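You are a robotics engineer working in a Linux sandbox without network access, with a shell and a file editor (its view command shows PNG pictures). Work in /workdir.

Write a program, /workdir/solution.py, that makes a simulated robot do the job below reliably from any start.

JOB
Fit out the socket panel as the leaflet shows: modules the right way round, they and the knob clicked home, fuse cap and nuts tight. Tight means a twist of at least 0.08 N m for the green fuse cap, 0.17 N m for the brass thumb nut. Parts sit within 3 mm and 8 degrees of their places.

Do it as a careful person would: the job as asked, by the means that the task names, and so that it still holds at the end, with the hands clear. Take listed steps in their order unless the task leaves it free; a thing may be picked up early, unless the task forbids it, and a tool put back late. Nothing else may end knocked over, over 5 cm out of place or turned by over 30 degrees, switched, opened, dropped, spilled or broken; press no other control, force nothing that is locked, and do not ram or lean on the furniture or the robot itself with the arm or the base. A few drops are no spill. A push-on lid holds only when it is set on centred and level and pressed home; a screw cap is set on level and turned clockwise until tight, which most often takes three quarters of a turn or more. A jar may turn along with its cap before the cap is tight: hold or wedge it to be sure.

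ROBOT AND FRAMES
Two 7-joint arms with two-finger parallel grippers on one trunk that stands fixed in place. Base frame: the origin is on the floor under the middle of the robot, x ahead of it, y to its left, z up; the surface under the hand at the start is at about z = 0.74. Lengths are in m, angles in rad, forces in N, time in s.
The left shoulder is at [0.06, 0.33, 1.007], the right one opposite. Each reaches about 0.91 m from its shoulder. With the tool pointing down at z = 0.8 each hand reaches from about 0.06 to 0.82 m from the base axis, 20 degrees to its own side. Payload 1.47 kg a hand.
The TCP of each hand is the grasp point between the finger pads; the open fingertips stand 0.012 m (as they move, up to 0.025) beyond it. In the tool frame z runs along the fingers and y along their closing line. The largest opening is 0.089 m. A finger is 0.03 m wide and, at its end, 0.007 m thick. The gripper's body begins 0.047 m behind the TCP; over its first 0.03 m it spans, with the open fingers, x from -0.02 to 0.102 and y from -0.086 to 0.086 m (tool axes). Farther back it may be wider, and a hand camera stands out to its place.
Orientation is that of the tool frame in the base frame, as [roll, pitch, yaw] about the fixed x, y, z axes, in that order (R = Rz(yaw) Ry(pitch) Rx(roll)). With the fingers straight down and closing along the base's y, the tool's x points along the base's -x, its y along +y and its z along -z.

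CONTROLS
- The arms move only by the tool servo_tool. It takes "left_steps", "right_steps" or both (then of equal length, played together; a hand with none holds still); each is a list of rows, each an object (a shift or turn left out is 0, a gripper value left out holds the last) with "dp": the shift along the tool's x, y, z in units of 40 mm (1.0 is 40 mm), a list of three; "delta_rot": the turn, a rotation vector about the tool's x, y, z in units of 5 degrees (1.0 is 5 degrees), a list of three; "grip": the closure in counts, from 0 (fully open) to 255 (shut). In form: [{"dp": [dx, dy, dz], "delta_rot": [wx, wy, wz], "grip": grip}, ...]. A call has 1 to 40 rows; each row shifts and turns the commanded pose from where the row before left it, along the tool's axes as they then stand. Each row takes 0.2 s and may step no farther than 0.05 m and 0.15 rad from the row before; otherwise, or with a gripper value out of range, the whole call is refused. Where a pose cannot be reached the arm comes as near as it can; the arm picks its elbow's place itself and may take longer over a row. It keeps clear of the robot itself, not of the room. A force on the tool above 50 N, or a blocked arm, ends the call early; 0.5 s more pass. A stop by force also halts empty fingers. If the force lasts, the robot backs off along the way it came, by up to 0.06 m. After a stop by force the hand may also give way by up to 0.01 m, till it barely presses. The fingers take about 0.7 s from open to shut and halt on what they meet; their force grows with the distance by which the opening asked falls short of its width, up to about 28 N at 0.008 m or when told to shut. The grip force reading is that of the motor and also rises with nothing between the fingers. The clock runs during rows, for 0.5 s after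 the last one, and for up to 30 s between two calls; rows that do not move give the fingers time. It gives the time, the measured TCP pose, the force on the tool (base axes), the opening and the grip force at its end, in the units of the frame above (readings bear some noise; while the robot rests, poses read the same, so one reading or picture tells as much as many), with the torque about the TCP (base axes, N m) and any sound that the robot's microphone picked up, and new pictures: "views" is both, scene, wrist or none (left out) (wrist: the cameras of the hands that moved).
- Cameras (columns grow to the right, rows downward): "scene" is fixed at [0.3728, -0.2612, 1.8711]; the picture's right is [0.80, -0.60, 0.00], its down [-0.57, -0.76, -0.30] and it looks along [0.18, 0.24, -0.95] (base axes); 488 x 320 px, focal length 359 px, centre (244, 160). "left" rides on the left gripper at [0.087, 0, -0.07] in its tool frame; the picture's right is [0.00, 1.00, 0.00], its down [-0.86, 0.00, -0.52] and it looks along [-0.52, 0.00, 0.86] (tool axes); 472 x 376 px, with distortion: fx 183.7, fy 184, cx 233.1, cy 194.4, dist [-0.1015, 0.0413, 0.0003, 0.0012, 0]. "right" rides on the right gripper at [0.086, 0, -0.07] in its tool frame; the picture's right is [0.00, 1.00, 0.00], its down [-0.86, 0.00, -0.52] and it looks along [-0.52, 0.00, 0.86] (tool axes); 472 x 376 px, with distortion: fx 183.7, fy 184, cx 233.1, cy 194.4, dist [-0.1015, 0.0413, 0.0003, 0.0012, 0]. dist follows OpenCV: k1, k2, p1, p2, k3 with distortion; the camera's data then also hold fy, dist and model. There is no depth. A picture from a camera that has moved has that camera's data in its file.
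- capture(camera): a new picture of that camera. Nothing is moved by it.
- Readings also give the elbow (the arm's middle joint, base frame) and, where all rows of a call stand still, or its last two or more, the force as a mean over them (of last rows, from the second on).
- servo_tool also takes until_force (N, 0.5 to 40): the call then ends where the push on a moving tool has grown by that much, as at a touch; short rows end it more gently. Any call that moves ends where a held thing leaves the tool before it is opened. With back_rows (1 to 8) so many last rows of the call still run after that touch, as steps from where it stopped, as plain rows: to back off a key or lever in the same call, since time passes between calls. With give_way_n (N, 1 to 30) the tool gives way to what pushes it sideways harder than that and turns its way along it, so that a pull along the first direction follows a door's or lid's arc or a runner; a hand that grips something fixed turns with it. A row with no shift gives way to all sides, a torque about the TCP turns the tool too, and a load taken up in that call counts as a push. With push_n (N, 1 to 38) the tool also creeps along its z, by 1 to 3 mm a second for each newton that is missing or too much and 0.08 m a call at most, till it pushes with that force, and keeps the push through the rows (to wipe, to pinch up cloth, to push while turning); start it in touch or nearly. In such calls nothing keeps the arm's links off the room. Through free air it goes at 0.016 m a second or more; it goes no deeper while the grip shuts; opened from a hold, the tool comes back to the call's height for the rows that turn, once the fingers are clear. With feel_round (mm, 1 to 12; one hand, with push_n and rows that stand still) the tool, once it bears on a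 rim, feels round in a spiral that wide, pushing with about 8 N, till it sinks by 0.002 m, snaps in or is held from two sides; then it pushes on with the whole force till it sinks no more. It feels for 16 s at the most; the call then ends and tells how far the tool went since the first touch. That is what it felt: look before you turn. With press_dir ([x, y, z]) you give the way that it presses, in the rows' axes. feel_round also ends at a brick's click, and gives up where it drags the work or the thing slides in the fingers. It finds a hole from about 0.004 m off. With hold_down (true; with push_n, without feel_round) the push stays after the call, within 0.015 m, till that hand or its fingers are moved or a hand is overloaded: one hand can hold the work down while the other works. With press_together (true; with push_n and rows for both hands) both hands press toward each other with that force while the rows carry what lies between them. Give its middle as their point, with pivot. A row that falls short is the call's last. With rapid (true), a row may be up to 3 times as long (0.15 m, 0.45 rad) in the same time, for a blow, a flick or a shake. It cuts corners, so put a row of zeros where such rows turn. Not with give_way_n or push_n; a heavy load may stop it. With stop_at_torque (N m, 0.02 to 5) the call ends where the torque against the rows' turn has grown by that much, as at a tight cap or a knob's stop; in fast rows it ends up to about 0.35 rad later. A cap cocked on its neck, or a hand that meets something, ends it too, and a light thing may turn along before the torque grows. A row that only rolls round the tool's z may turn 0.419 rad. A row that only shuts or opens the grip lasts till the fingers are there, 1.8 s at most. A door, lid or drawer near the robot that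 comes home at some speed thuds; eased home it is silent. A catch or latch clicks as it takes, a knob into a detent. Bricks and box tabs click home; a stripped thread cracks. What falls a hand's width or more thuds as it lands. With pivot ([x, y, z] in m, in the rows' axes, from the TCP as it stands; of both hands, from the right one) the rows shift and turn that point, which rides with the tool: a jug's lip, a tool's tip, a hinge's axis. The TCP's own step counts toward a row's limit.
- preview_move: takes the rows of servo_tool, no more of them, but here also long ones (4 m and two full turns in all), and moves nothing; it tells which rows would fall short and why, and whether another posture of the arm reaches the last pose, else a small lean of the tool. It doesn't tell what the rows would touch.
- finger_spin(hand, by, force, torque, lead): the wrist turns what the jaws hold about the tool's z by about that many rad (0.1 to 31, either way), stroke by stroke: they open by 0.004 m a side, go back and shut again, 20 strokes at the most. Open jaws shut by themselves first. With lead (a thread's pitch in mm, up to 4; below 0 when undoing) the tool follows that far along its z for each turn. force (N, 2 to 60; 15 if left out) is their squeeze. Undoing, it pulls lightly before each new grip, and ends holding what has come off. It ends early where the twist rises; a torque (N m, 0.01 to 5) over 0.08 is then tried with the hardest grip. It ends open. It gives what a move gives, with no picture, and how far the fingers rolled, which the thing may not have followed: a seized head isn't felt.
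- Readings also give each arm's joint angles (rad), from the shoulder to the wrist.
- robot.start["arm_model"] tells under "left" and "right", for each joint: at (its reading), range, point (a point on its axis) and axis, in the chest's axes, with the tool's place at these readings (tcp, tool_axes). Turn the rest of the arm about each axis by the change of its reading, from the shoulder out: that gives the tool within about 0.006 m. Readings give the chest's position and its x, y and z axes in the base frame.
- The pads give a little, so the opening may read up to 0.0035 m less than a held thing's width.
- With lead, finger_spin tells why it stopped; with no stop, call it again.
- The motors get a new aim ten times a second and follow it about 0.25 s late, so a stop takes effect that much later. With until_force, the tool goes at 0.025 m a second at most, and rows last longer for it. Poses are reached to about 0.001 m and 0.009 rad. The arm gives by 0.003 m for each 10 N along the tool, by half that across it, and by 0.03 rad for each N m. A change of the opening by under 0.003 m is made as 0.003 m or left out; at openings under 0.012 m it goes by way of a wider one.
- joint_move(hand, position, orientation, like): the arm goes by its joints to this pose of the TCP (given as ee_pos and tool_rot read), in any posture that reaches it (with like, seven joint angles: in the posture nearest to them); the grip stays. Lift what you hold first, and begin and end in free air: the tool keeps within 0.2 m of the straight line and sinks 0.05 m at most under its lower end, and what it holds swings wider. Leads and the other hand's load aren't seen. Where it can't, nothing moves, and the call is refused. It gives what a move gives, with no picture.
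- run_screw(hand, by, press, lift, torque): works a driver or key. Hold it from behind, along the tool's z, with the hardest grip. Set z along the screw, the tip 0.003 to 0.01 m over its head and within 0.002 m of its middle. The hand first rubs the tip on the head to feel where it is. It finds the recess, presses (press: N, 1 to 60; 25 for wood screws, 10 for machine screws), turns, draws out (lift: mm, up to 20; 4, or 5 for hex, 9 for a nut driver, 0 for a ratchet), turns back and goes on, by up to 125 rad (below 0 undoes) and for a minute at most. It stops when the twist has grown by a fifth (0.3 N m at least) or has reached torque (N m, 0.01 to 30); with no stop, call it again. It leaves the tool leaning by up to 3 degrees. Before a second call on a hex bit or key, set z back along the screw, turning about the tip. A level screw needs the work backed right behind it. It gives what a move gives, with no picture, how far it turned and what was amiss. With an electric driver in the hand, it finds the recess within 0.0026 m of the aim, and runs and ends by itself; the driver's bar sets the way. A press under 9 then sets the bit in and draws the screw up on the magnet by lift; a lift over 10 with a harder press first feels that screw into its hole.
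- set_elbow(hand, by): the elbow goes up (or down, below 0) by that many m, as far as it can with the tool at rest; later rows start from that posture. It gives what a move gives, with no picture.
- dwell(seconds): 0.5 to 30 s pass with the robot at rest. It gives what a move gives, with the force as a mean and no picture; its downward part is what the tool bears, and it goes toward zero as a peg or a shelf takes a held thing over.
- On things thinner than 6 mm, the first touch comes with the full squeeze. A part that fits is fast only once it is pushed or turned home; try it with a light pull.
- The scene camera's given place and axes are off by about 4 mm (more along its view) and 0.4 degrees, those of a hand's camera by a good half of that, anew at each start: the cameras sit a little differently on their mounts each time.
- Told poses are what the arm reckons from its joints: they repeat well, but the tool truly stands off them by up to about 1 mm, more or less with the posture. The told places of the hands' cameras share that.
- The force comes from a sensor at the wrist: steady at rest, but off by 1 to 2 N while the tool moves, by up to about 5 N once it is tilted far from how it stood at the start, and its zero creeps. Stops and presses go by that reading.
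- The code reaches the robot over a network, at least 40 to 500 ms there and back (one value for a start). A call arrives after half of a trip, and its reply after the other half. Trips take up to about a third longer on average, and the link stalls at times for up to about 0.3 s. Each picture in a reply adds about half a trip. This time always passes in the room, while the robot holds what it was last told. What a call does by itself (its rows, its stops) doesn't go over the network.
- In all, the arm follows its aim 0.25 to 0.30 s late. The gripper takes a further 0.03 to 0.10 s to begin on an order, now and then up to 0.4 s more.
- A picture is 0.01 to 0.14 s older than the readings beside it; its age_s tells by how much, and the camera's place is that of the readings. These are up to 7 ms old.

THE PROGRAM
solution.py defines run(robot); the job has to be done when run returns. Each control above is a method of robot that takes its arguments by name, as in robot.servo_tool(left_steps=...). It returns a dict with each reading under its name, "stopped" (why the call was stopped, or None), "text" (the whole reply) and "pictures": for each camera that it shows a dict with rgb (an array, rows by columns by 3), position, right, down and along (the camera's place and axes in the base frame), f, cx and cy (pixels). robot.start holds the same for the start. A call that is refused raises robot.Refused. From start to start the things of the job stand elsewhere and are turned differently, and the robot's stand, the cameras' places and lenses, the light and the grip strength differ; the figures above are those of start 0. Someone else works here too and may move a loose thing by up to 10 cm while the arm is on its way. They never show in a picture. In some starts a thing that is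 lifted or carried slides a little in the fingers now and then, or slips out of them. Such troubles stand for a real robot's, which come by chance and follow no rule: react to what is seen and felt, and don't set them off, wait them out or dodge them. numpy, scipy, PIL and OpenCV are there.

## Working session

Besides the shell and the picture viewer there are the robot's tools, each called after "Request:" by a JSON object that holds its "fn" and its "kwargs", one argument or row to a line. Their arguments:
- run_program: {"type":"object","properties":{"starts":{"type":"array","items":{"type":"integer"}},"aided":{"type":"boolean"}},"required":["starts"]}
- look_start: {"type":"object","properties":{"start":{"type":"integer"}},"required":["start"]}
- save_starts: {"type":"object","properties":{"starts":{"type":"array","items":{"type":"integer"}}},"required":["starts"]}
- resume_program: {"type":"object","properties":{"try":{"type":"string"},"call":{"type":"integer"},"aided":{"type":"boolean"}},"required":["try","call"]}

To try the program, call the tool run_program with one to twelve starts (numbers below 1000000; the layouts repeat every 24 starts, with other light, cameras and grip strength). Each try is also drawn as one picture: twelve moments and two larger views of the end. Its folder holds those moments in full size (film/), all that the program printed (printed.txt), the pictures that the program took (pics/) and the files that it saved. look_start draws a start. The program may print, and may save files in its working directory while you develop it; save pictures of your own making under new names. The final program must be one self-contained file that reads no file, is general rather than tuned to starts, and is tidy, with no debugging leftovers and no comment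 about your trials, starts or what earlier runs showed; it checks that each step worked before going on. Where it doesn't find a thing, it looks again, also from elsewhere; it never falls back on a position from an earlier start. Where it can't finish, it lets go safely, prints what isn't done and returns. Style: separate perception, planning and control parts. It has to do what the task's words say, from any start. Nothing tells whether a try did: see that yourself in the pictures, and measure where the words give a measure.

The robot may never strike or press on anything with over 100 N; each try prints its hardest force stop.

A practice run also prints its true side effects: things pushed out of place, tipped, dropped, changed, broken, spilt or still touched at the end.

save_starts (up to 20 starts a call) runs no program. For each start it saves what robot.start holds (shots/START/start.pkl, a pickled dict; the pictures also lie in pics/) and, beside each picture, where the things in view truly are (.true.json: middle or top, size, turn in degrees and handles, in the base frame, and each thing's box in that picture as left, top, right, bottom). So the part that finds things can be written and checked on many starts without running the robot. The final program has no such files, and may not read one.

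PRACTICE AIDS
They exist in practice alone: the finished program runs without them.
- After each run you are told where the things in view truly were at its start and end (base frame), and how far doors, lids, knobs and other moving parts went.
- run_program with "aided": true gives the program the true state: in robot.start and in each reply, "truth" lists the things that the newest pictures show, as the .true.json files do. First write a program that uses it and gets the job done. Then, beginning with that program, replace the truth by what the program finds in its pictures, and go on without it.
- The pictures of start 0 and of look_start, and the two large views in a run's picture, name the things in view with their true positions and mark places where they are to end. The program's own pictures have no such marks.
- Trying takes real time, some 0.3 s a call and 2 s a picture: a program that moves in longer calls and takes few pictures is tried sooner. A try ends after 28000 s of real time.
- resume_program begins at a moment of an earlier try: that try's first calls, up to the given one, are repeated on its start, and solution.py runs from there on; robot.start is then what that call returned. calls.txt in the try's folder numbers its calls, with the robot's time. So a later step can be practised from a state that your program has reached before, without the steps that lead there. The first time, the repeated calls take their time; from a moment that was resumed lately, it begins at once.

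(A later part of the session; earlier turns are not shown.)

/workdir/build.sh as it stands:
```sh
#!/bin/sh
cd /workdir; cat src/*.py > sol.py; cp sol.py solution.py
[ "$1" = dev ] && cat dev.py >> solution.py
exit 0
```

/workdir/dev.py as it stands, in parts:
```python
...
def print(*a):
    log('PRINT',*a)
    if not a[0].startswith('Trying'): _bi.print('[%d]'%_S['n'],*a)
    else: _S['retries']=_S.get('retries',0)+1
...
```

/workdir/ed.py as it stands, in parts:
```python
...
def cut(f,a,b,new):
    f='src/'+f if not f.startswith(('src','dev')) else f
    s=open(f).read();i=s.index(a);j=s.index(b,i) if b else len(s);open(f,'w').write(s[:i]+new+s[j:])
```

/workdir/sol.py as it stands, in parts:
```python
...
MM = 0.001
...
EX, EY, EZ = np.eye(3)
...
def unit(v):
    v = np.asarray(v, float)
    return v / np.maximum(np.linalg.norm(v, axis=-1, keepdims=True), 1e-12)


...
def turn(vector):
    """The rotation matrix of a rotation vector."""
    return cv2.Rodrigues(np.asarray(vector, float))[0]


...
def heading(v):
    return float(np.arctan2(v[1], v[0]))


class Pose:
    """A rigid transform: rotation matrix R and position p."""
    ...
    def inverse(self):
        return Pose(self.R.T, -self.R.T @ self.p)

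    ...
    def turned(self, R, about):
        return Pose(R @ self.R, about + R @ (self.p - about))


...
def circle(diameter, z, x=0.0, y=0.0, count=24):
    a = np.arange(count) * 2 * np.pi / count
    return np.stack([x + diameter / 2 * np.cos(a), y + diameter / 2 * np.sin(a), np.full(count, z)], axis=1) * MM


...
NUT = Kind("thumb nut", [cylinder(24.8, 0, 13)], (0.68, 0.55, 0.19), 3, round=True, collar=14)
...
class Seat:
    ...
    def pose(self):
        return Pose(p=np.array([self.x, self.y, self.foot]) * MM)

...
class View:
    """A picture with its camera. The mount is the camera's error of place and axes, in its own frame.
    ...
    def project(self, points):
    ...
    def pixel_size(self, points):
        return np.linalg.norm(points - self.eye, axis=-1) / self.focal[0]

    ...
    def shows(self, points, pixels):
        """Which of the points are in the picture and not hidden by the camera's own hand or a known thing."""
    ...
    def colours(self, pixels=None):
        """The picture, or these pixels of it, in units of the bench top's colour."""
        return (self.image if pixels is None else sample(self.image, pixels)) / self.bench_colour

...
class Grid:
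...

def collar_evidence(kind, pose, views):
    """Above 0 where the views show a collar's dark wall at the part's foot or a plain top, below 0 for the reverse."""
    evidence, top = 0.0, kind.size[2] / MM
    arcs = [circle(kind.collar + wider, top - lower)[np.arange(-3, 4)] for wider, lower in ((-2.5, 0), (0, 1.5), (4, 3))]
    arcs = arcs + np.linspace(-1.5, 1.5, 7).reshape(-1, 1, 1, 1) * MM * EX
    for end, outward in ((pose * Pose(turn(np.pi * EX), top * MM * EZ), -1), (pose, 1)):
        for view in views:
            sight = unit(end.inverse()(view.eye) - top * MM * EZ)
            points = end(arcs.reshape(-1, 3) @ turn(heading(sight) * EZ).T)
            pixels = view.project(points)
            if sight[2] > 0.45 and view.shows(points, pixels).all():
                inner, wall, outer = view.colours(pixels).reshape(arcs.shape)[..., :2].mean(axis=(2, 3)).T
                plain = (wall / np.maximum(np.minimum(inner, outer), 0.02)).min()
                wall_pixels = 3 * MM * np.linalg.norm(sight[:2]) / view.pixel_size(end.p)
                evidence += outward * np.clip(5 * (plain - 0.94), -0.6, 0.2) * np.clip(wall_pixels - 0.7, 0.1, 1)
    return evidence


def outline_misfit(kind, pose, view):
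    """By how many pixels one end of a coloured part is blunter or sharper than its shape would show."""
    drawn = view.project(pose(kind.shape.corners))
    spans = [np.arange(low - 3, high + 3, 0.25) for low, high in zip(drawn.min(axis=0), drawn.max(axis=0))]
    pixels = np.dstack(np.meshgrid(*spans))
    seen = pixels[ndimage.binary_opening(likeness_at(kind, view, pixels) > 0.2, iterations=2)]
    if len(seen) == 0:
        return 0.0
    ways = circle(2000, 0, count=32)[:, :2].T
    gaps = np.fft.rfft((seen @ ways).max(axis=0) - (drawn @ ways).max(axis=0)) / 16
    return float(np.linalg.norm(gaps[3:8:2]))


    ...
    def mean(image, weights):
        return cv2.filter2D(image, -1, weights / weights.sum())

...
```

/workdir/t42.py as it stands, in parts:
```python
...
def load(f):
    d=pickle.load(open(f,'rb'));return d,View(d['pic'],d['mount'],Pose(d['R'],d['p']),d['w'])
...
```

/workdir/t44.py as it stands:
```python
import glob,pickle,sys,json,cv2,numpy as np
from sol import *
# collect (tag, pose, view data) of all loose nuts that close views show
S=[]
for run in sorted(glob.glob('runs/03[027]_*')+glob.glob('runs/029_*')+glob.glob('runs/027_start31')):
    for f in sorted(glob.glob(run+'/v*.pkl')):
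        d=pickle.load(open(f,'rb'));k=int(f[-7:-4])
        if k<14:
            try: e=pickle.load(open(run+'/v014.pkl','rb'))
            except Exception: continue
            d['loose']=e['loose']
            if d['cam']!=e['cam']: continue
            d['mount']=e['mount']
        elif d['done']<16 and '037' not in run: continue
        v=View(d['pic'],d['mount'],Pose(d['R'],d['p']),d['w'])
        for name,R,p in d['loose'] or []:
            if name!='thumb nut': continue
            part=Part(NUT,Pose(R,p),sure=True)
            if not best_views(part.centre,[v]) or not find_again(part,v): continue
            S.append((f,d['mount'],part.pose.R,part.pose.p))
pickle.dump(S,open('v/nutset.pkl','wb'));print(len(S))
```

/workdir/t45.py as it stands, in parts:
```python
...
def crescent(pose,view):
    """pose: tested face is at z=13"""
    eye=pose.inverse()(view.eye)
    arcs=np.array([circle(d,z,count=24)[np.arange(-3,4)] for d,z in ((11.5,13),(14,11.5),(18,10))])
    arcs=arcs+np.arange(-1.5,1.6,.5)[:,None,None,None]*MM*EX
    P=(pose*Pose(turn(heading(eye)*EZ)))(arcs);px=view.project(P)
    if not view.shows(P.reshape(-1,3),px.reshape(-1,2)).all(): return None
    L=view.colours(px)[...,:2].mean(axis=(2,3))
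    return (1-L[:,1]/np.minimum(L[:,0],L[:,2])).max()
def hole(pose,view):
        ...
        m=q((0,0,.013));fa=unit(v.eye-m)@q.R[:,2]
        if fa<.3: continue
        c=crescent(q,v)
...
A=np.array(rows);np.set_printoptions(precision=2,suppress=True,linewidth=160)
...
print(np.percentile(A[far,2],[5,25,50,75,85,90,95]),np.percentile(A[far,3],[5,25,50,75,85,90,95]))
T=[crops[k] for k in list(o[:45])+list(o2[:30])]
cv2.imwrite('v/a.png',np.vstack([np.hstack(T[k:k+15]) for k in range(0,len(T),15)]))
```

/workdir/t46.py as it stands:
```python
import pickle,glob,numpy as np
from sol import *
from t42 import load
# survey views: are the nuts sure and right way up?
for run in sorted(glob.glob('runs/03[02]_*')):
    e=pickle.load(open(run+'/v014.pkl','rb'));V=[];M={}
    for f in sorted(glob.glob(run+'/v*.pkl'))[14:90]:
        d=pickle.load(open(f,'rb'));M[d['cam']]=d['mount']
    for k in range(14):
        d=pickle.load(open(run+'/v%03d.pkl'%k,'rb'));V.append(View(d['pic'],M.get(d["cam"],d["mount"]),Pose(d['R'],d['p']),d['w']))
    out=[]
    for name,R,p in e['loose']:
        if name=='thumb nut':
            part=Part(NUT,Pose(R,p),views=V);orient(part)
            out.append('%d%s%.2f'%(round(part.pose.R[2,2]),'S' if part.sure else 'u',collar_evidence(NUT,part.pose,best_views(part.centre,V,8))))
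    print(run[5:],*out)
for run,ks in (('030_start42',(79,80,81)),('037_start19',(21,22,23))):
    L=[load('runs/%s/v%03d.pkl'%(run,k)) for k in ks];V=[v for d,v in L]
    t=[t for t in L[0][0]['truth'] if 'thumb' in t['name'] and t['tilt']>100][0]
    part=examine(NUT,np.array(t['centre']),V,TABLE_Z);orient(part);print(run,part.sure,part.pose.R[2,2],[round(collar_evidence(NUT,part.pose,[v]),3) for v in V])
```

```bash
cd /workdir && sed -i "s#glob.glob('runs/03\[027\]_\*')+glob.glob('runs/029_\*')+glob.glob('runs/027_start31')#glob.glob('runs/038_*')#; s#'037' not in run#'038' not in run#; s#if k<14:#if k<14: continue\n        if k<14:#" t44.py && python3 - <<'E'
s=open('/workdir/t44.py').read()
s=s.replace("        for name,R,p in d['loose'] or []:","""        L=list(d['loose'])
        if sum(n=='thumb nut' for n,_,_ in L)<4:
            for j in (1,2,3):
                try: e=pickle.load(open(run+'/v%03d.pkl'%(k+j),'rb'))
                except Exception: break
                if sum(n=='thumb nut' for n,_,_ in e['loose'])==4: L=e['loose'];break
        for name,R,p in L:
            if p[0]>.48: continue""")
open('/workdir/t44.py','w').write(s)
s=open('/workdir/t45.py').read()
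s=s.replace("T=[crops[k] for k in list(o[:45])+list(o2[:30])]","o=[k for k in o if A[k,2]<.25];T=[crops[k] for k in list(o)[:60]];T+=[T[0]*0]*(-len(T)%15)")
open('/workdir/t45.py','w').write(s)
E
python3 t44.py; python3 t45.py; grep -E "^\[(14[0-9]|15[0-4]) .*view" runs/038_start91/log.txt
```

```text
178
140 73
[-0.27 -0.01  0.11  0.25  0.32  0.32  0.34] [2.7  4.06 4.4  4.69 4.99 5.11 5.18]
[-0.02 -0.01  0.02  0.07  0.15  0.16  0.17] [3.37 3.9  4.18 4.6  4.85 4.99 5.13]
[140 224s]   view 33 left
[144 230s]   view 34 right
[149 237s]   view 35 left
[153 242s]   view 36 right
```

View /workdir/v/a.png

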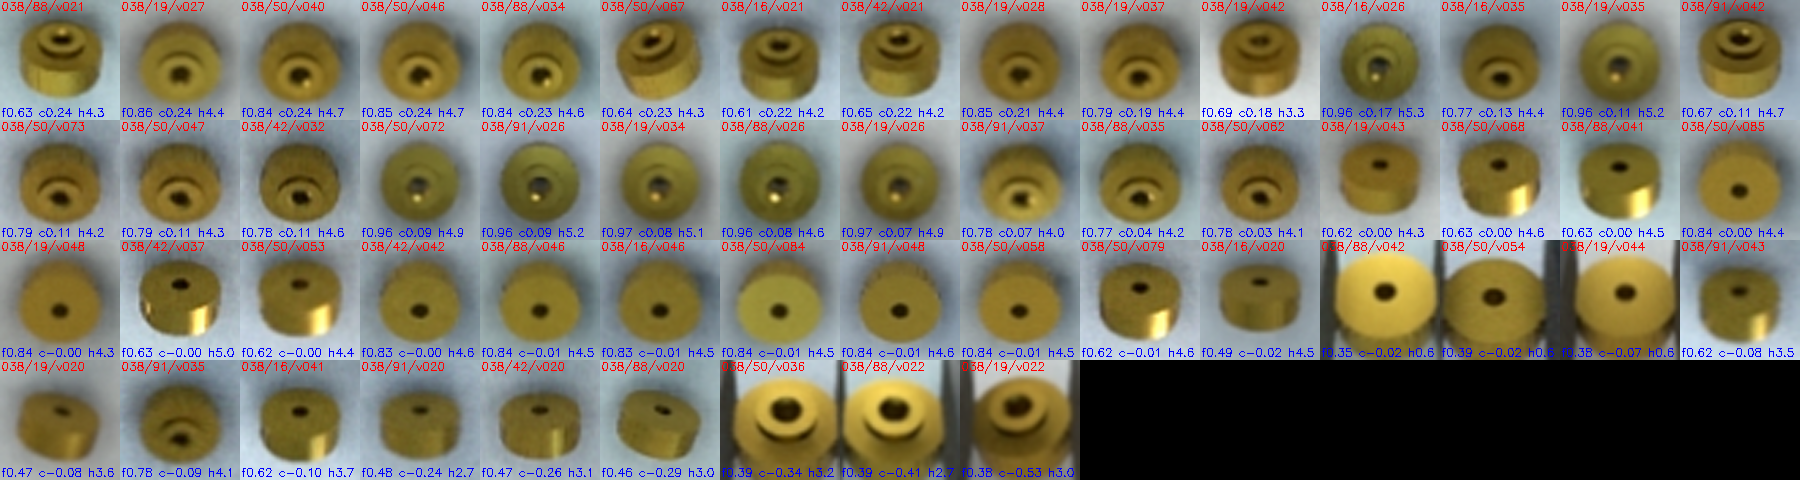

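```bash
cd /workdir && cp v/nutset.pkl v/nutset38.pkl && cat > t47.py <<'E'
import pickle,cv2,numpy as np
from sol import *
T=[]
want=('91/v035','88/v035','50/v062','91/v037','91/v042','19/v026','88/v034','50/v085','91/v043','88/v021')
for f,mount,R,p in pickle.load(open('v/nutset38.pkl','rb')):
    if not any(w in f for w in want): continue
    d=pickle.load(open(f,'rb'));v=View(d['pic'],mount,Pose(d['R'],d['p']),d['w']);pose=Pose(R,p)
    q=max((pose,pose.turned(turn(np.pi*pose.R[:,0]),pose(NUT.body.centre))),key=lambda q:unit(v.eye-q.p)@q.R[:,2])
    q=q*Pose(turn(heading(q.inverse()(v.eye))*EZ))
    u,w=v.project(q(NUT.body.centre));r=20;S=9
    im=np.uint8(np.clip(d['pic']['rgb'][...,::-1]*(200/np.percentile(d['pic']['rgb'],70)),0,255))
    c=cv2.resize(cv2.getRectSubPix(im,(2*r,2*r),(float(u),float(w))),None,fx=S,fy=S,interpolation=cv2.INTER_CUBIC)
    for (dd,z),col in zip(((11.5,13),(14,11.5),(18,10),(24.8,13),(24.8,0)),((0,255,0),(0,0,255),(255,0,0),(255,255,255),(255,255,255))):
        P=circle(dd,z);P=P[np.arange(-3,4)] if dd<20 else P
        for a in (v.project(q(P))-(u,w)+r)*S: cv2.circle(c,tuple(np.int32(a).tolist()),2,col,-1)
    cv2.putText(c,f[14:-4],(3,14),0,.5,(0,0,255),1);T.append(c)
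T+=[T[0]*0]*(-len(T)%5)
cv2.imwrite('v/a.png',np.vstack([np.hstack(T[k:k+5]) for k in range(0,len(T),5)]))
E
python3 t47.py
```

```text
(no output)
```

View /workdir/v/a.png

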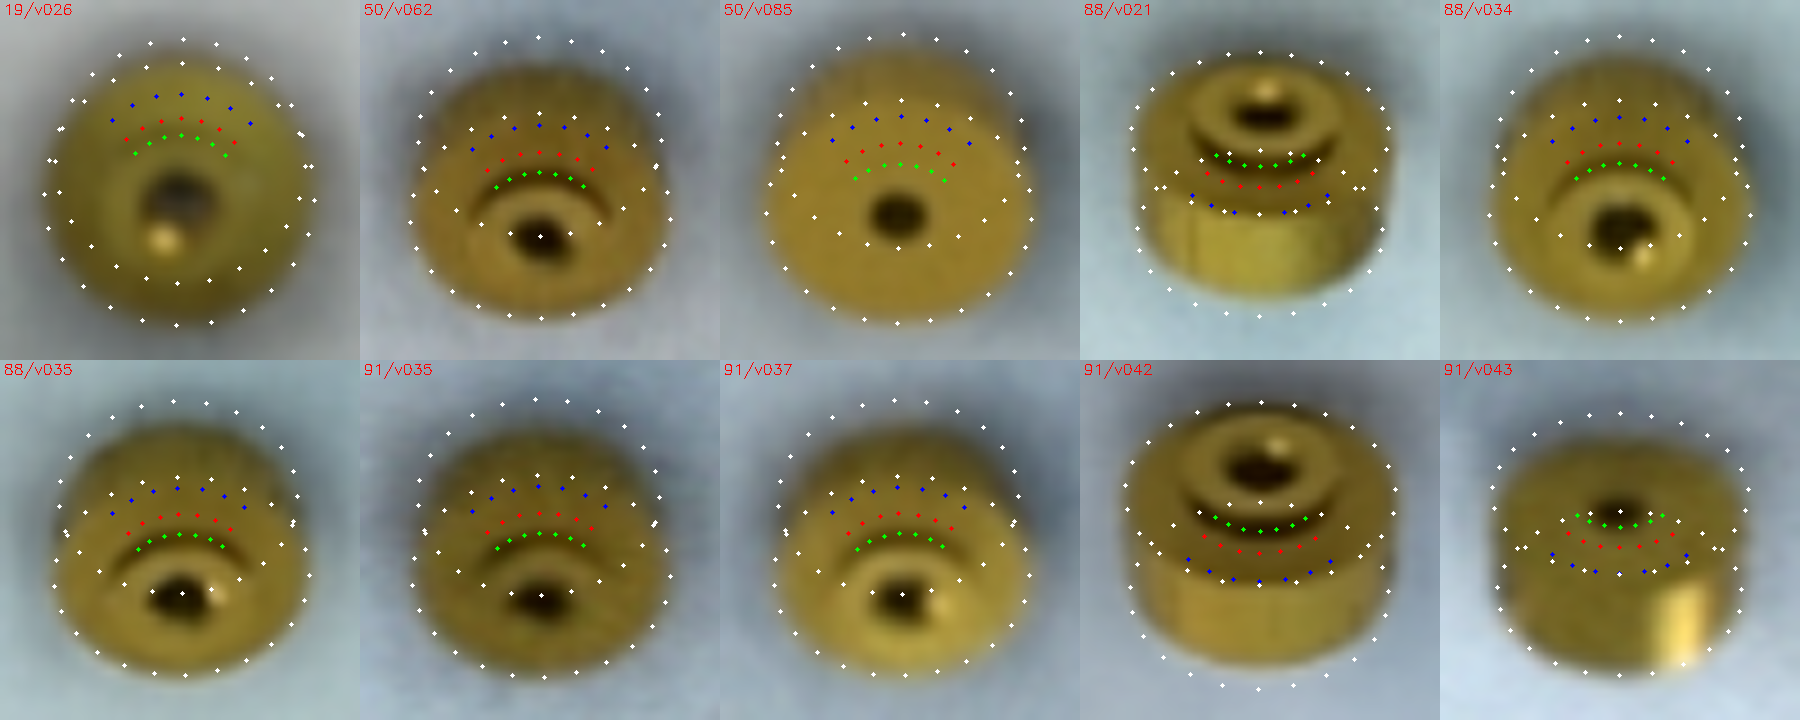

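```bash
cd /workdir && sed -i "s#glob.glob('runs/038_\*')#glob.glob('runs/03[0278]_*')+glob.glob('runs/029_*')+glob.glob('runs/027_start31')#; s#'038' not in run#'038' not in run and '037' not in run#; /p\[0\]>.48/d; /if k<14: continue/d" t44.py && python3 t44.py && python3 - <<'E'
s=open('/workdir/t45.py').read()
s=s.replace("np.arange(-3,4)","np.arange(-4,5)").replace("np.arange(-1.5,1.6,.5)","np.arange(-4.5,1.1,.5)")
s=s.replace("""    L=view.colours(px)[...,:2].mean(axis=(2,3))
    return (1-L[:,1]/np.minimum(L[:,0],L[:,2])).max()""","""    L=view.colours(px)[...,:2].mean(axis=3)
    return np.median(1-L[:,1]/np.minimum(L[:,0],L[:,2]),axis=1).max()""")
s=s.replace("if fa<.3:","if fa<.45:")
s=s.replace("o=[k for k in o if A[k,2]<.25];T=[crops[k] for k in list(o)[:60]]","o=[k for k in o if A[k,2]<.2];T=[crops[k] for k in list(o)[:30]+list(o2)[:45]]")
open('/workdir/t45.py','w').write(s)
E
python3 t45.py
```

```text
1213
1071 437
[-0.02 -0.01 -0.    0.01  0.22  0.29  0.37] [4.01 4.37 4.6  4.88 5.1  5.24 5.41]
[-0.07 -0.02 -0.01  0.    0.    0.01  0.04] [2.63 3.56 3.99 4.34 4.6  4.74 4.92]
```

View /workdir/v/a.png

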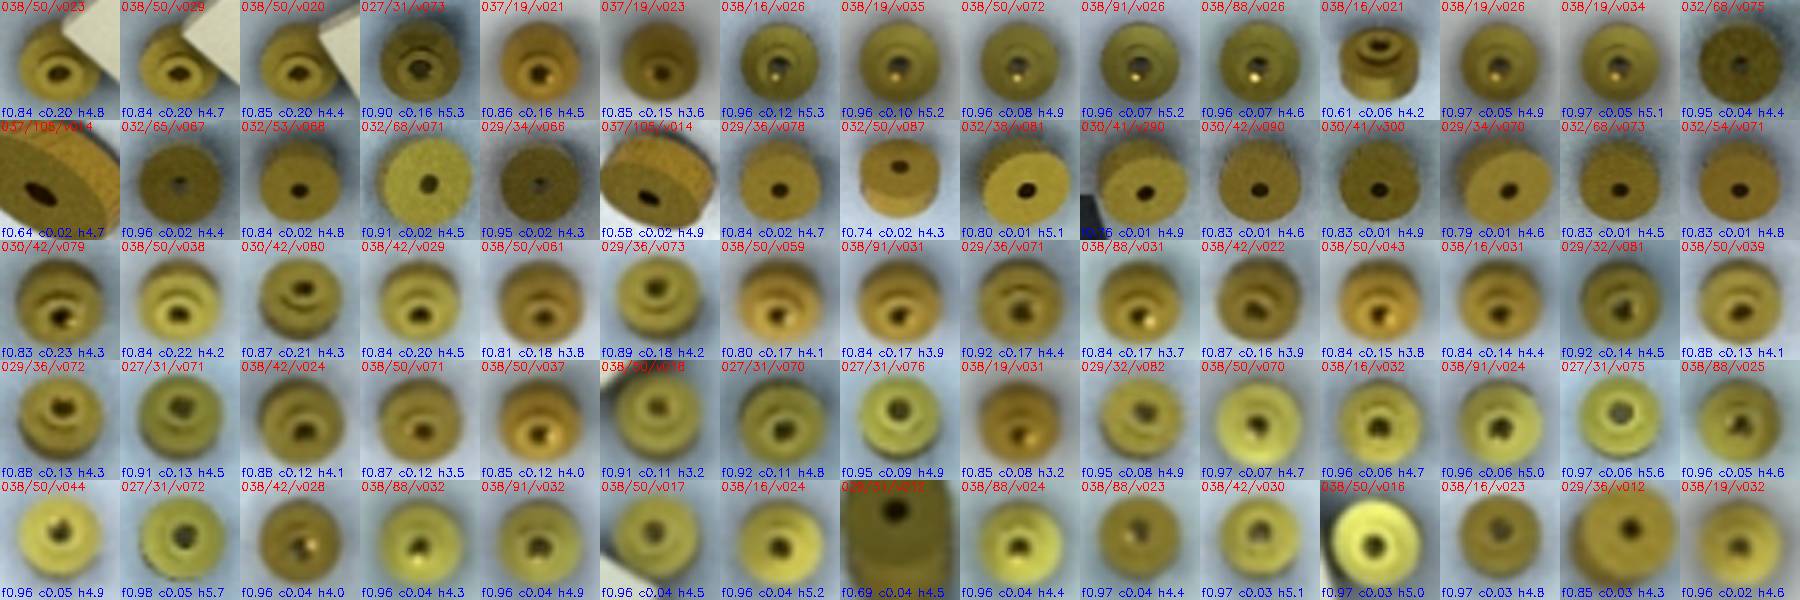

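```bash
cd /workdir && cat > e.py <<'E'
from ed import *
cut('27_parts.py','def collar_evidence','def outline_misfit','''def collar_evidence(kind, pose, views):
    """Above 0 where the views show a collar's dark wall at the part's foot or a plain top, below 0 for the reverse.

    The plain body fits an end with a collar too near to the camera, so the wall is also looked for farther off.
    """
    evidence, top = 0.0, kind.size[2] / MM
    arcs = [circle(kind.collar + wider, top - down)[np.arange(-4, 5)] for wider, down in ((-2.5, 0), (0, 1.5), (4, 3))]
    arcs = arcs + np.arange(-6, 1.1, 0.5).reshape(-1, 1, 1, 1) * MM * EX
    for end, outward in ((pose * Pose(turn(np.pi * EX), top * MM * EZ), -1), (pose, 1)):
        for view in views:
            sight = unit(end.inverse()(view.eye) - top * MM * EZ)
            points = end(arcs.reshape(-1, 3) @ turn(heading(sight) * EZ).T)
            pixels = view.project(points)
            if sight[2] > 0.45 and view.shows(points, pixels).all():
                inner, wall, outer = view.colours(pixels).reshape(arcs.shape)[..., :2].mean(axis=3).swapaxes(0, 1)
                plain = np.median(wall / np.maximum(np.minimum(inner, outer), 0.02), axis=1).min()
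                wall_pixels = 3 * MM * np.linalg.norm(sight[:2]) / view.pixel_size(end.p)
                evidence += outward * np.clip(5 * (plain - 0.95), -0.6, 0.2) * np.clip(wall_pixels - 0.7, 0.1, 1)
    return evidence


''')
E
python3 e.py && ./build.sh && cat > t48.py <<'E'
import pickle,numpy as np
from sol import *
R_=[]
for f,mount,R,p in pickle.load(open('v/nutset.pkl','rb')):
    d=pickle.load(open(f,'rb'));v=View(d['pic'],mount,Pose(d['R'],d['p']),d['w']);pose=Pose(R,p)
    q=max((pose,pose.turned(turn(np.pi*pose.R[:,0]),pose(NUT.body.centre))),key=lambda q:unit(v.eye-q.p)@q.R[:,2])
    R_.append((f[5:-4],collar_evidence(NUT,q,[v]),unit(v.eye-q((0,0,.013)))@q.R[:,2],v.pixel_size(q.p)*1000,abs(R[2,2])))
print('on rim',[(r[0][:3]+r[0][9:],round(float(r[1]),2),round(float(r[2]),2)) for r in R_ if r[4]<.5 and r[1] and r[3]<1.25])
E=np.array([r[1] for r in R_ if r[3]<1.25 and .45<r[2]<.92]);print(np.histogram(E,[-1,-.3,-.15,-.05,-.001,.001,.05,.1,.15,.21]))
E
python3 t48.py; python3 t46.py | tail -12
```

```text
on rim [('02931/v101', -0.6, 0.76), ('03250/v085', 0.2, 0.51), ('03250/v087', 0.17, 0.74), ('03719/v017', -0.6, 0.71), ('03719/v018', 0.2, 0.64), ('03719/v019', -0.6, 0.76), ('03750/v017', -0.4, 0.84), ('03750/v019', -0.6, 0.75), ('03791/v017', -0.6, 0.67), ('03791/v019', -0.6, 0.76), ('03816/v020', 0.2, 0.49), ('03816/v021', -0.05, 0.61), ('03816/v040', -0.6, 0.69), ('03816/v041', 0.2, 0.62), ('03819/v020', 0.2, 0.47), ('03819/v021', -0.6, 0.59), ('03819/v042', -0.6, 0.69), ('03819/v043', 0.2, 0.62), ('03842/v020', 0.2, 0.47), ('03842/v021', -0.6, 0.65), ('03842/v037', 0.2, 0.63), ('03850/v035', -0.6, 0.63), ('03850/v052', -0.6, 0.48), ('03850/v053', 0.2, 0.62), ('03850/v067', -0.6, 0.64), ('03850/v068', 0.2, 0.63), ('03850/v078', -0.6, 0.67), ('03850/v079',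 0.2, 0.62), ('03888/v020', 0.2, 0.46), ('03888/v021', -0.6, 0.63), ('03888/v040', -0.6, 0.7), ('03888/v041', 0.2, 0.63), ('03891/v020', 0.2, 0.48), ('03891/v021', -0.6, 0.63), ('03891/v042', -0.6, 0.67), ('03891/v043', 0.2, 0.62)]
(array([ 73,   0,   1,   0,   6,   0,   1,  37, 223]), array([-1.   , -0.3  , -0.15 , -0.05 , -0.001,  0.001,  0.05 ,  0.1  ,
        0.15 ,  0.21 ]))
030_start47 1S0.13 1S0.13 1S0.19 1u0.06
032_start38 1S0.14 1S0.14 1S0.15 1S0.16
032_start49 1S0.16 1S0.24 1S0.30 1S0.13
032_start50 1S0.13 1S0.23 1S0.14 1S0.16
032_start52 1S0.14 1S0.14 1u0.04 1u0.08
032_start53 1S0.14 1S0.28 1S0.15 1S0.14
032_start54 1S0.14 1S0.14 1S0.13 1S0.30
032_start63 1S0.12 1u0.09 1S0.15 1u0.09
032_start65 1S0.24 1S0.15 1S0.14 1S0.15
032_start68 1S0.23 1S0.20 1S0.14 1S0.15
030_start42 True -1.0 [np.float64(0.221), np.float64(0.186), np.float64(-0.018)]
037_start19 True -1.0 [np.float64(0.529), np.float64(0.542), np.float64(0.378)]
```

```bash
cd /workdir && rm -rf src_039 && cp -r src src_039 && ./build.sh dev && df -h . | tail -1
```

```text
/dev/vda        252G  8.2G   73G  11% /
```

Request:
{"fn": "run_program", "kwargs": {
  "starts": [75,90,88,38,50,31,32,36],
  "aided": true
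}}

```text
start 75: the program ran to its end; ended at 1528 s after 805 calls; force stops 0; side effects: none; picture: runs/039_start75/film.png
truly, at the start (base frame, m): white cartridge fuse middle [0.777, 0.364, 0.76], turned 76.0 degrees; narrow cover plate middle [0.695, 0.105, 0.756], turned -88.0 degrees; wide cover plate middle [0.775, 0.108, 0.756], turned -88.0 degrees; white socket module middle [0.507, -0.143, 0.756], turned -55.0 degrees; white socket module middle [0.454, -0.247, 0.756], turned -128.0 degrees; white socket module middle [0.599, -0.161, 0.756], turned 80.0 degrees; grey charger module middle [0.622, -0.245, 0.756], turned 148.0 degrees; blue timer module middle [0.69, -0.151, 0.761], turned -53.0 degrees; white switch module middle [0.456, 0.296, 0.757], turned -61.0 degrees; white switch module middle [0.474, 0.391, 0.757], turned -57.0 degrees; white switch module middle [0.577, 0.405, 0.757], turned -92.0 degrees; white switch module middle [0.521, 0.463, 0.757], turned -78.0 degrees; red switch module middle [0.643, 0.38, 0.757], turned -98.0 degrees; amber pilot light middle [0.516, 0.344, 0.749], turned -20.0 degrees; black timer knob middle [0.672, -0.356, 0.748], turned -67.0 degrees; green fuse cap middle [0.771, 0.465, 0.754], turned -35.0 degrees
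truly, at the end (base frame, m): narrow cover plate middle [0.529, 0.12, 0.774], turned -90.0 degrees; wide cover plate middle [0.596, 0.12, 0.774], turned -90.0 degrees; white socket module middle [0.596, 0.149, 0.77], turned -90.0 degrees; white socket module middle [0.596, 0.092, 0.77], turned -90.0 degrees; white socket module middle [0.596, 0.035, 0.771], turned -91.0 degrees; grey charger module middle [0.596, -0.022, 0.77], turned -90.0 degrees; blue timer module middle [0.596, 0.206, 0.775], turned -91.0 degrees; white switch module middle [0.529, -0.022, 0.771], turned -90.0 degrees; white switch module middle [0.529, 0.035, 0.771], turned -90.0 degrees; white switch module middle [0.529, 0.092, 0.771], turned -90.0 degrees; white switch module middle [0.529, 0.149, 0.771], turned -90.0 degrees; red switch module middle [0.529, 0.263, 0.772], turned -89.0 degrees; amber pilot light middle [0.529, 0.206, 0.771], turned 120.0 degrees; black timer knob middle [0.596, 0.206, 0.795], turned 4.0 degrees; green fuse cap middle [0.596, 0.263, 0.793], turned -42.0 degrees; brass thumb nut middle [0.596, -0.07, 0.784], turned 141.0 degrees
[805] The panel is fitted out.
done 20 calls 805 views 76 clock 1528.1 real 1687 elbow y -0.3371 retries None

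start 90: the program ran to its end; ended at 1723 s after 864 calls; force stops 0; side effects: none; picture: runs/039_start90/film.png
truly, at the start (base frame, m): narrow cover plate middle [0.692, -0.003, 0.756], turned -89.0 degrees; wide cover plate middle [0.772, -0.001, 0.756], turned -89.0 degrees; white socket module middle [0.512, -0.261, 0.756], turned -75.0 degrees; white socket module middle [0.55, -0.332, 0.756], turned -90.0 degrees; white socket module middle [0.632, -0.276, 0.756], turned -109.0 degrees; grey charger module middle [0.584, -0.42, 0.756], turned 6.0 degrees; blue timer module middle [0.701, -0.308, 0.761], turned -72.0 degrees; white switch module middle [0.524, 0.281, 0.757], turned -114.0 degrees; white switch module middle [0.45, 0.311, 0.757], turned -84.0 degrees; white switch module middle [0.586, 0.276, 0.757], turned -109.0 degrees; white switch module middle [0.574, 0.37, 0.757], turned -104.0 degrees; red switch module middle [0.646, 0.304, 0.751], turned -36.0 degrees; amber pilot light middle [0.809, 0.3, 0.749], turned -80.0 degrees; black timer knob middle [0.728, -0.422, 0.748], turned -100.0 degrees; green fuse cap middle [0.655, 0.461, 0.754], turned 7.0 degrees; brass thumb nut middle [0.792, -0.243, 0.746], turned 86.0 degrees
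truly, at the end (base frame, m): narrow cover plate middle [0.529, 0.02, 0.774], turned -90.0 degrees; wide cover plate middle [0.596, 0.02, 0.774], turned -90.0 degrees; white socket module middle [0.596, 0.049, 0.77], turned -90.0 degrees; white socket module middle [0.596, -0.065, 0.77], turned -90.0 degrees; white socket module middle [0.596, -0.008, 0.77], turned -90.0 degrees; grey charger module middle [0.596, -0.122, 0.77], turned -90.0 degrees; blue timer module middle [0.596, 0.106, 0.775], turned -90.0 degrees; white switch module middle [0.529, -0.122, 0.771], turned -90.0 degrees; white switch module middle [0.529, -0.065, 0.771], turned -91.0 degrees; white switch module middle [0.529, -0.008, 0.771], turned -90.0 degrees; white switch module middle [0.529, 0.049, 0.771], turned -90.0 degrees; red switch module middle [0.529, 0.163, 0.771], turned -90.0 degrees; amber pilot light middle [0.529, 0.106, 0.77], turned -45.0 degrees; black timer knob middle [0.596, 0.106, 0.795], turned -57.0 degrees; green fuse cap middle [0.596, 0.163, 0.793], turned 179.0 degrees; brass thumb nut middle [0.529, -0.17, 0.784], turned -17.0 degrees
[864] The panel is fitted out.
done 20 calls 864 views 86 clock 1723.1 real 1875 elbow y -0.3649 retries 3

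start 88: the program ran to its end; ended at 1679 s after 916 calls; force stops 0; side effects: none; picture: runs/039_start88/film.png
truly, at the start (base frame, m): white cartridge fuse middle [0.738, 0.206, 0.76], turned 80.0 degrees; narrow cover plate middle [0.695, -0.043, 0.756], turned -92.0 degrees; wide cover plate middle [0.775, -0.045, 0.756], turned -92.0 degrees; white socket module middle [0.465, -0.406, 0.756], turned -88.0 degrees; white socket module middle [0.42, -0.336, 0.756], turned -89.0 degrees; white socket module middle [0.537, -0.377, 0.756], turned -80.0 degrees; grey charger module middle [0.612, -0.45, 0.756], turned 108.0 degrees; blue timer module middle [0.677, -0.289, 0.761], turned -99.0 degrees; white switch module middle [0.397, 0.169, 0.757], turned -113.0 degrees; white switch module middle [0.521, 0.337, 0.751], turned -71.0 degrees; white switch module middle [0.487, 0.184, 0.751], turned 24.0 degrees; white switch module middle [0.525, 0.248, 0.757], turned -89.0 degrees; red switch module middle [0.673, 0.21, 0.757], turned -72.0 degrees; amber pilot light middle [0.874, 0.296, 0.749], turned -54.0 degrees; black timer knob middle [0.593, -0.537, 0.748], turned -110.0 degrees; green fuse cap middle [0.736, 0.301, 0.754], turned 72.0 degrees
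truly, at the end (base frame, m): narrow cover plate middle [0.529, -0.08, 0.774], turned -90.0 degrees; wide cover plate middle [0.596, -0.08, 0.774], turned -90.0 degrees; white socket module middle [0.596, -0.165, 0.77], turned -90.0 degrees; white socket module middle [0.596, -0.051, 0.77], turned -90.0 degrees; white socket module middle [0.596, -0.108, 0.77], turned -90.0 degrees; grey charger module middle [0.596, -0.222, 0.77], turned -90.0 degrees; blue timer module middle [0.596, 0.006, 0.775], turned -90.0 degrees; white switch module middle [0.529, -0.222, 0.771], turned -90.0 degrees; white switch module middle [0.529, -0.051, 0.771], turned -90.0 degrees; white switch module middle [0.529, -0.165, 0.771], turned -90.0 degrees; white switch module middle [0.529, -0.108, 0.771], turned -90.0 degrees; red switch module middle [0.529, 0.063, 0.771], turned -90.0 degrees; amber pilot light middle [0.529, 0.006, 0.771], turned 162.0 degrees; black timer knob middle [0.596, 0.006, 0.795], turned -67.0 degrees; green fuse cap middle [0.596, 0.063, 0.793], turned 50.0 degrees; brass thumb nut middle [0.529, -0.27, 0.784], turned 95.0 degrees
[916] The panel is fitted out.
done 20 calls 916 views 95 clock 1678.6 real 1823 elbow y -0.418 retries 3

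start 38: the program ran to its end; ended at 1548 s after 857 calls; force stops 0; side effects: none; picture: runs/039_start38/film.png
truly, at the start (base frame, m): narrow cover plate middle [0.701, 0.026, 0.756], turned -91.0 degrees; wide cover plate middle [0.781, 0.025, 0.756], turned -91.0 degrees; white socket module middle [0.435, -0.157, 0.756], turned -84.0 degrees; white socket module middle [0.491, -0.258, 0.756], turned -66.0 degrees; white socket module middle [0.582, -0.272, 0.756], turned -85.0 degrees; grey charger module middle [0.609, -0.344, 0.756], turned -87.0 degrees; blue timer module middle [0.672, -0.265, 0.761], turned -103.0 degrees; white switch module middle [0.417, 0.278, 0.757], turned -98.0 degrees; white switch module middle [0.499, 0.392, 0.751], turned -61.0 degrees; white switch module middle [0.483, 0.269, 0.757], turned -78.0 degrees; white switch module middle [0.576, 0.312, 0.751], turned -103.0 degrees; red switch module middle [0.642, 0.303, 0.751], turned -160.0 degrees; amber pilot light middle [0.421, 0.088, 0.749], turned 90.0 degrees; black timer knob middle [0.734, -0.383, 0.748], turned 69.0 degrees; green fuse cap middle [0.768, 0.431, 0.754], turned -106.0 degrees; brass thumb nut middle [0.767, -0.229, 0.746], turned -85.0 degrees
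truly, at the end (base frame, m): narrow cover plate middle [0.529, 0.02, 0.774], turned -90.0 degrees; wide cover plate middle [0.596, 0.02, 0.774], turned -90.0 degrees; white socket module middle [0.596, 0.049, 0.77], turned -90.0 degrees; white socket module middle [0.596, -0.008, 0.77], turned -89.0 degrees; white socket module middle [0.596, -0.065, 0.77], turned -90.0 degrees; grey charger module middle [0.596, -0.122, 0.77], turned -90.0 degrees; blue timer module middle [0.596, 0.106, 0.775], turned -90.0 degrees; white switch module middle [0.529, -0.122, 0.771], turned -90.0 degrees; white switch module middle [0.529, 0.049, 0.771], turned -91.0 degrees; white switch module middle [0.529, -0.065, 0.771], turned -89.0 degrees; white switch module middle [0.529, -0.008, 0.773], turned -89.0 degrees; red switch module middle [0.529, 0.163, 0.771], turned -90.0 degrees; amber pilot light middle [0.529, 0.106, 0.771], turned 98.0 degrees; black timer knob middle [0.596, 0.105, 0.795], turned 117.0 degrees; green fuse cap middle [0.596, 0.163, 0.793], turned -101.0 degrees; brass thumb nut middle [0.529, -0.17, 0.784], turned -101.0 degrees
[857] The panel is fitted out.
done 20 calls 857 views 85 clock 1547.8 real 1738 elbow y -0.3481 retries 3

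start 50: the program ran to its end; ended at 1554 s after 883 calls; force stops 1, the hardest at 50 N; side effects: none; picture: runs/039_start50/film.png
truly, at the start (base frame, m): white cartridge fuse middle [0.715, 0.233, 0.76], turned 111.0 degrees; narrow cover plate middle [0.7, -0.08, 0.756], turned -90.0 degrees; wide cover plate middle [0.78, -0.08, 0.756], turned -90.0 degrees; white socket module middle [0.412, -0.363, 0.756], turned -85.0 degrees; white socket module middle [0.511, -0.346, 0.756], turned -93.0 degrees; white socket module middle [0.602, -0.387, 0.756], turned -57.0 degrees; grey charger module middle [0.604, -0.492, 0.756], turned 145.0 degrees; blue timer module middle [0.671, -0.395, 0.761], turned -95.0 degrees; white switch module middle [0.466, 0.2, 0.757], turned -127.0 degrees; white switch module middle [0.48, 0.306, 0.751], turned 81.0 degrees; white switch module middle [0.537, 0.192, 0.751], turned 48.0 degrees; white switch module middle [0.683, 0.297, 0.751], turned 69.0 degrees; red switch module middle [0.642, 0.195, 0.751], turned 48.0 degrees; amber pilot light middle [0.42, 0.302, 0.749], turned -114.0 degrees; black timer knob middle [0.725, -0.496, 0.748], turned -1.0 degrees; green fuse cap middle [0.86, 0.179, 0.754], turned -61.0 degrees
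truly, at the end (base frame, m): narrow cover plate middle [0.529, -0.079, 0.774], turned -90.0 degrees; wide cover plate middle [0.596, -0.08, 0.774], turned -90.0 degrees; white socket module middle [0.596, -0.108, 0.77], turned -90.0 degrees; white socket module middle [0.596, -0.051, 0.77], turned -90.0 degrees; white socket module middle [0.596, -0.165, 0.77], turned -90.0 degrees; grey charger module middle [0.596, -0.222, 0.77], turned -90.0 degrees; blue timer module middle [0.596, 0.006, 0.775], turned -90.0 degrees; white switch module middle [0.529, -0.222, 0.771], turned -90.0 degrees; white switch module middle [0.529, -0.108, 0.771], turned -90.0 degrees; white switch module middle [0.529, -0.165, 0.771], turned -90.0 degrees; white switch module middle [0.529, -0.051, 0.771], turned -90.0 degrees; red switch module middle [0.529, 0.063, 0.772], turned -90.0 degrees; amber pilot light middle [0.529, 0.006, 0.772], turned 76.0 degrees; black timer knob middle [0.596, 0.006, 0.795], turned -3.0 degrees; green fuse cap middle [0.596, 0.063, 0.793], turned -132.0 degrees; brass thumb nut middle [0.529, -0.27, 0.784], turned 92.0 degrees
[883] The panel is fitted out.
done 20 calls 883 views 91 clock 1554.4 real 1748 elbow y -0.464 retries 2

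start 31: the program ran to its end; ended at 2156 s after 1045 calls; force stops 0; side effects: none; picture: runs/039_start31/film.png
truly, at the start (base frame, m): white cartridge fuse middle [0.685, 0.338, 0.76], turned 119.0 degrees; narrow cover plate middle [0.687, 0.012, 0.756], turned -88.0 degrees; wide cover plate middle [0.767, 0.015, 0.756], turned -88.0 degrees; white socket module middle [0.448, -0.203, 0.756], turned -114.0 degrees; white socket module middle [0.497, -0.376, 0.756], turned -92.0 degrees; white socket module middle [0.609, -0.268, 0.756], turned -119.0 degrees; grey charger module middle [0.644, -0.425, 0.756], turned -51.0 degrees; blue timer module middle [0.692, -0.258, 0.761], turned -95.0 degrees; white switch module middle [0.48, 0.267, 0.757], turned -85.0 degrees; white switch module middle [0.428, 0.382, 0.751], turned -64.0 degrees; white switch module middle [0.541, 0.291, 0.751], turned 60.0 degrees; white switch module middle [0.536, 0.364, 0.757], turned -125.0 degrees; red switch module middle [0.712, 0.267, 0.751], turned -31.0 degrees; amber pilot light middle [0.446, 0.187, 0.749], turned 150.0 degrees; black timer knob middle [0.759, -0.357, 0.748], turned 139.0 degrees; green fuse cap middle [0.703, 0.399, 0.754], turned 104.0 degrees
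truly, at the end (base frame, m): narrow cover plate middle [0.529, 0.02, 0.774], turned -90.0 degrees; wide cover plate middle [0.596, 0.02, 0.774], turned -90.0 degrees; white socket module middle [0.596, 0.048, 0.77], turned -90.0 degrees; white socket module middle [0.596, -0.066, 0.77], turned -90.0 degrees; white socket module middle [0.596, -0.009, 0.77], turned -90.0 degrees; grey charger module middle [0.596, -0.123, 0.77], turned -90.0 degrees; blue timer module middle [0.596, 0.106, 0.775], turned -90.0 degrees; white switch module middle [0.529, -0.122, 0.771], turned -90.0 degrees; white switch module middle [0.529, -0.009, 0.771], turned -91.0 degrees; white switch module middle [0.529, -0.065, 0.771], turned -90.0 degrees; white switch module middle [0.529, 0.049, 0.771], turned -90.0 degrees; red switch module middle [0.529, 0.163, 0.771], turned -90.0 degrees; amber pilot light middle [0.529, 0.106, 0.772], turned -93.0 degrees; black timer knob middle [0.596, 0.106, 0.795], turned -179.0 degrees; green fuse cap middle [0.596, 0.162, 0.793], turned 126.0 degrees; brass thumb nut middle [0.529, -0.17, 0.784], turned 59.0 degrees
[1045] The panel is fitted out.
done 20 calls 1045 views 124 clock 2155.9 real 2211 elbow y -0.3879 retries 16

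start 32: the program ran to its end; ended at 1816 s after 1049 calls; force stops 0; side effects: none; picture: runs/039_start32/film.png
truly, at the start (base frame, m): narrow cover plate middle [0.693, 0.073, 0.756], turned -89.0 degrees; wide cover plate middle [0.773, 0.075, 0.756], turned -89.0 degrees; white socket module middle [0.539, -0.303, 0.756], turned 104.0 degrees; white socket module middle [0.43, -0.395, 0.756], turned -49.0 degrees; white socket module middle [0.554, -0.21, 0.756], turned -104.0 degrees; grey charger module middle [0.624, -0.38, 0.756], turned 179.0 degrees; blue timer module middle [0.662, -0.246, 0.761], turned -79.0 degrees; white switch module middle [0.523, 0.374, 0.757], turned -79.0 degrees; white switch module middle [0.458, 0.455, 0.751], turned -177.0 degrees; white switch module middle [0.586, 0.323, 0.751], turned -83.0 degrees; white switch module middle [0.668, 0.458, 0.751], turned -81.0 degrees; red switch module middle [0.676, 0.357, 0.757], turned -78.0 degrees; amber pilot light middle [0.579, 0.402, 0.749], turned -74.0 degrees; black timer knob middle [0.686, -0.319, 0.748], turned 81.0 degrees; green fuse cap middle [0.789, 0.422, 0.754], turned -41.0 degrees; brass thumb nut middle [0.711, -0.185, 0.746], turned 31.0 degrees
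truly, at the end (base frame, m): 
[1049] The panel is fitted out.
done 20 calls 1049 views 122 clock 1816.1 real 1941 elbow y -0.35 retries 7

start 36: the program ran to its end; ended at 1705 s after 948 calls; force stops 0; side effects: none; picture: runs/039_start36/film.png
truly, at the start (base frame, m): white cartridge fuse middle [0.721, 0.336, 0.76], turned 71.0 degrees; narrow cover plate middle [0.704, 0.044, 0.756], turned -87.0 degrees; wide cover plate middle [0.784, 0.048, 0.756], turned -87.0 degrees; white socket module middle [0.448, -0.198, 0.756], turned -94.0 degrees; white socket module middle [0.491, -0.339, 0.756], turned -81.0 degrees; white socket module middle [0.581, -0.278, 0.756], turned -86.0 degrees; grey charger module middle [0.618, -0.357, 0.756], turned -114.0 degrees; blue timer module middle [0.69, -0.291, 0.761], turned -68.0 degrees; white switch module middle [0.577, 0.29, 0.757], turned -88.0 degrees; white switch module middle [0.481, 0.353, 0.757], turned -73.0 degrees; white switch module middle [0.634, 0.251, 0.751], turned -92.0 degrees; white switch module middle [0.6, 0.348, 0.757], turned -111.0 degrees; red switch module middle [0.656, 0.349, 0.757], turned -104.0 degrees; amber pilot light middle [0.563, 0.423, 0.749], turned -100.0 degrees; black timer knob middle [0.717, -0.369, 0.748], turned 1.0 degrees; green fuse cap middle [0.811, 0.293, 0.754], turned 0.0 degrees
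truly, at the end (base frame, m): narrow cover plate middle [0.529, 0.02, 0.774], turned -90.0 degrees; wide cover plate middle [0.596, 0.02, 0.774], turned -90.0 degrees; white socket module middle [0.596, 0.049, 0.77], turned -90.0 degrees; white socket module middle [0.596, -0.065, 0.77], turned -90.0 degrees; white socket module middle [0.596, -0.008, 0.77], turned -90.0 degrees; grey charger module middle [0.596, -0.122, 0.77], turned -90.0 degrees; blue timer module middle [0.596, 0.106, 0.775], turned -90.0 degrees; white switch module middle [0.529, -0.122, 0.771], turned -90.0 degrees; white switch module middle [0.529, -0.008, 0.771], turned -90.0 degrees; white switch module middle [0.529, -0.065, 0.771], turned -90.0 degrees; white switch module middle [0.529, 0.049, 0.771], turned -90.0 degrees; red switch module middle [0.529, 0.163, 0.771], turned -90.0 degrees; amber pilot light middle [0.529, 0.106, 0.771], turned -82.0 degrees; black timer knob middle [0.596, 0.105, 0.795], turned 49.0 degrees; green fuse cap middle [0.596, 0.163, 0.793], turned 36.0 degrees; brass thumb nut middle [0.529, -0.17, 0.784], turned 126.0 degrees
[948] The panel is fitted out.
done 20 calls 948 views 107 clock 1705.3 real 1875 elbow y -0.364 retries 5
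```

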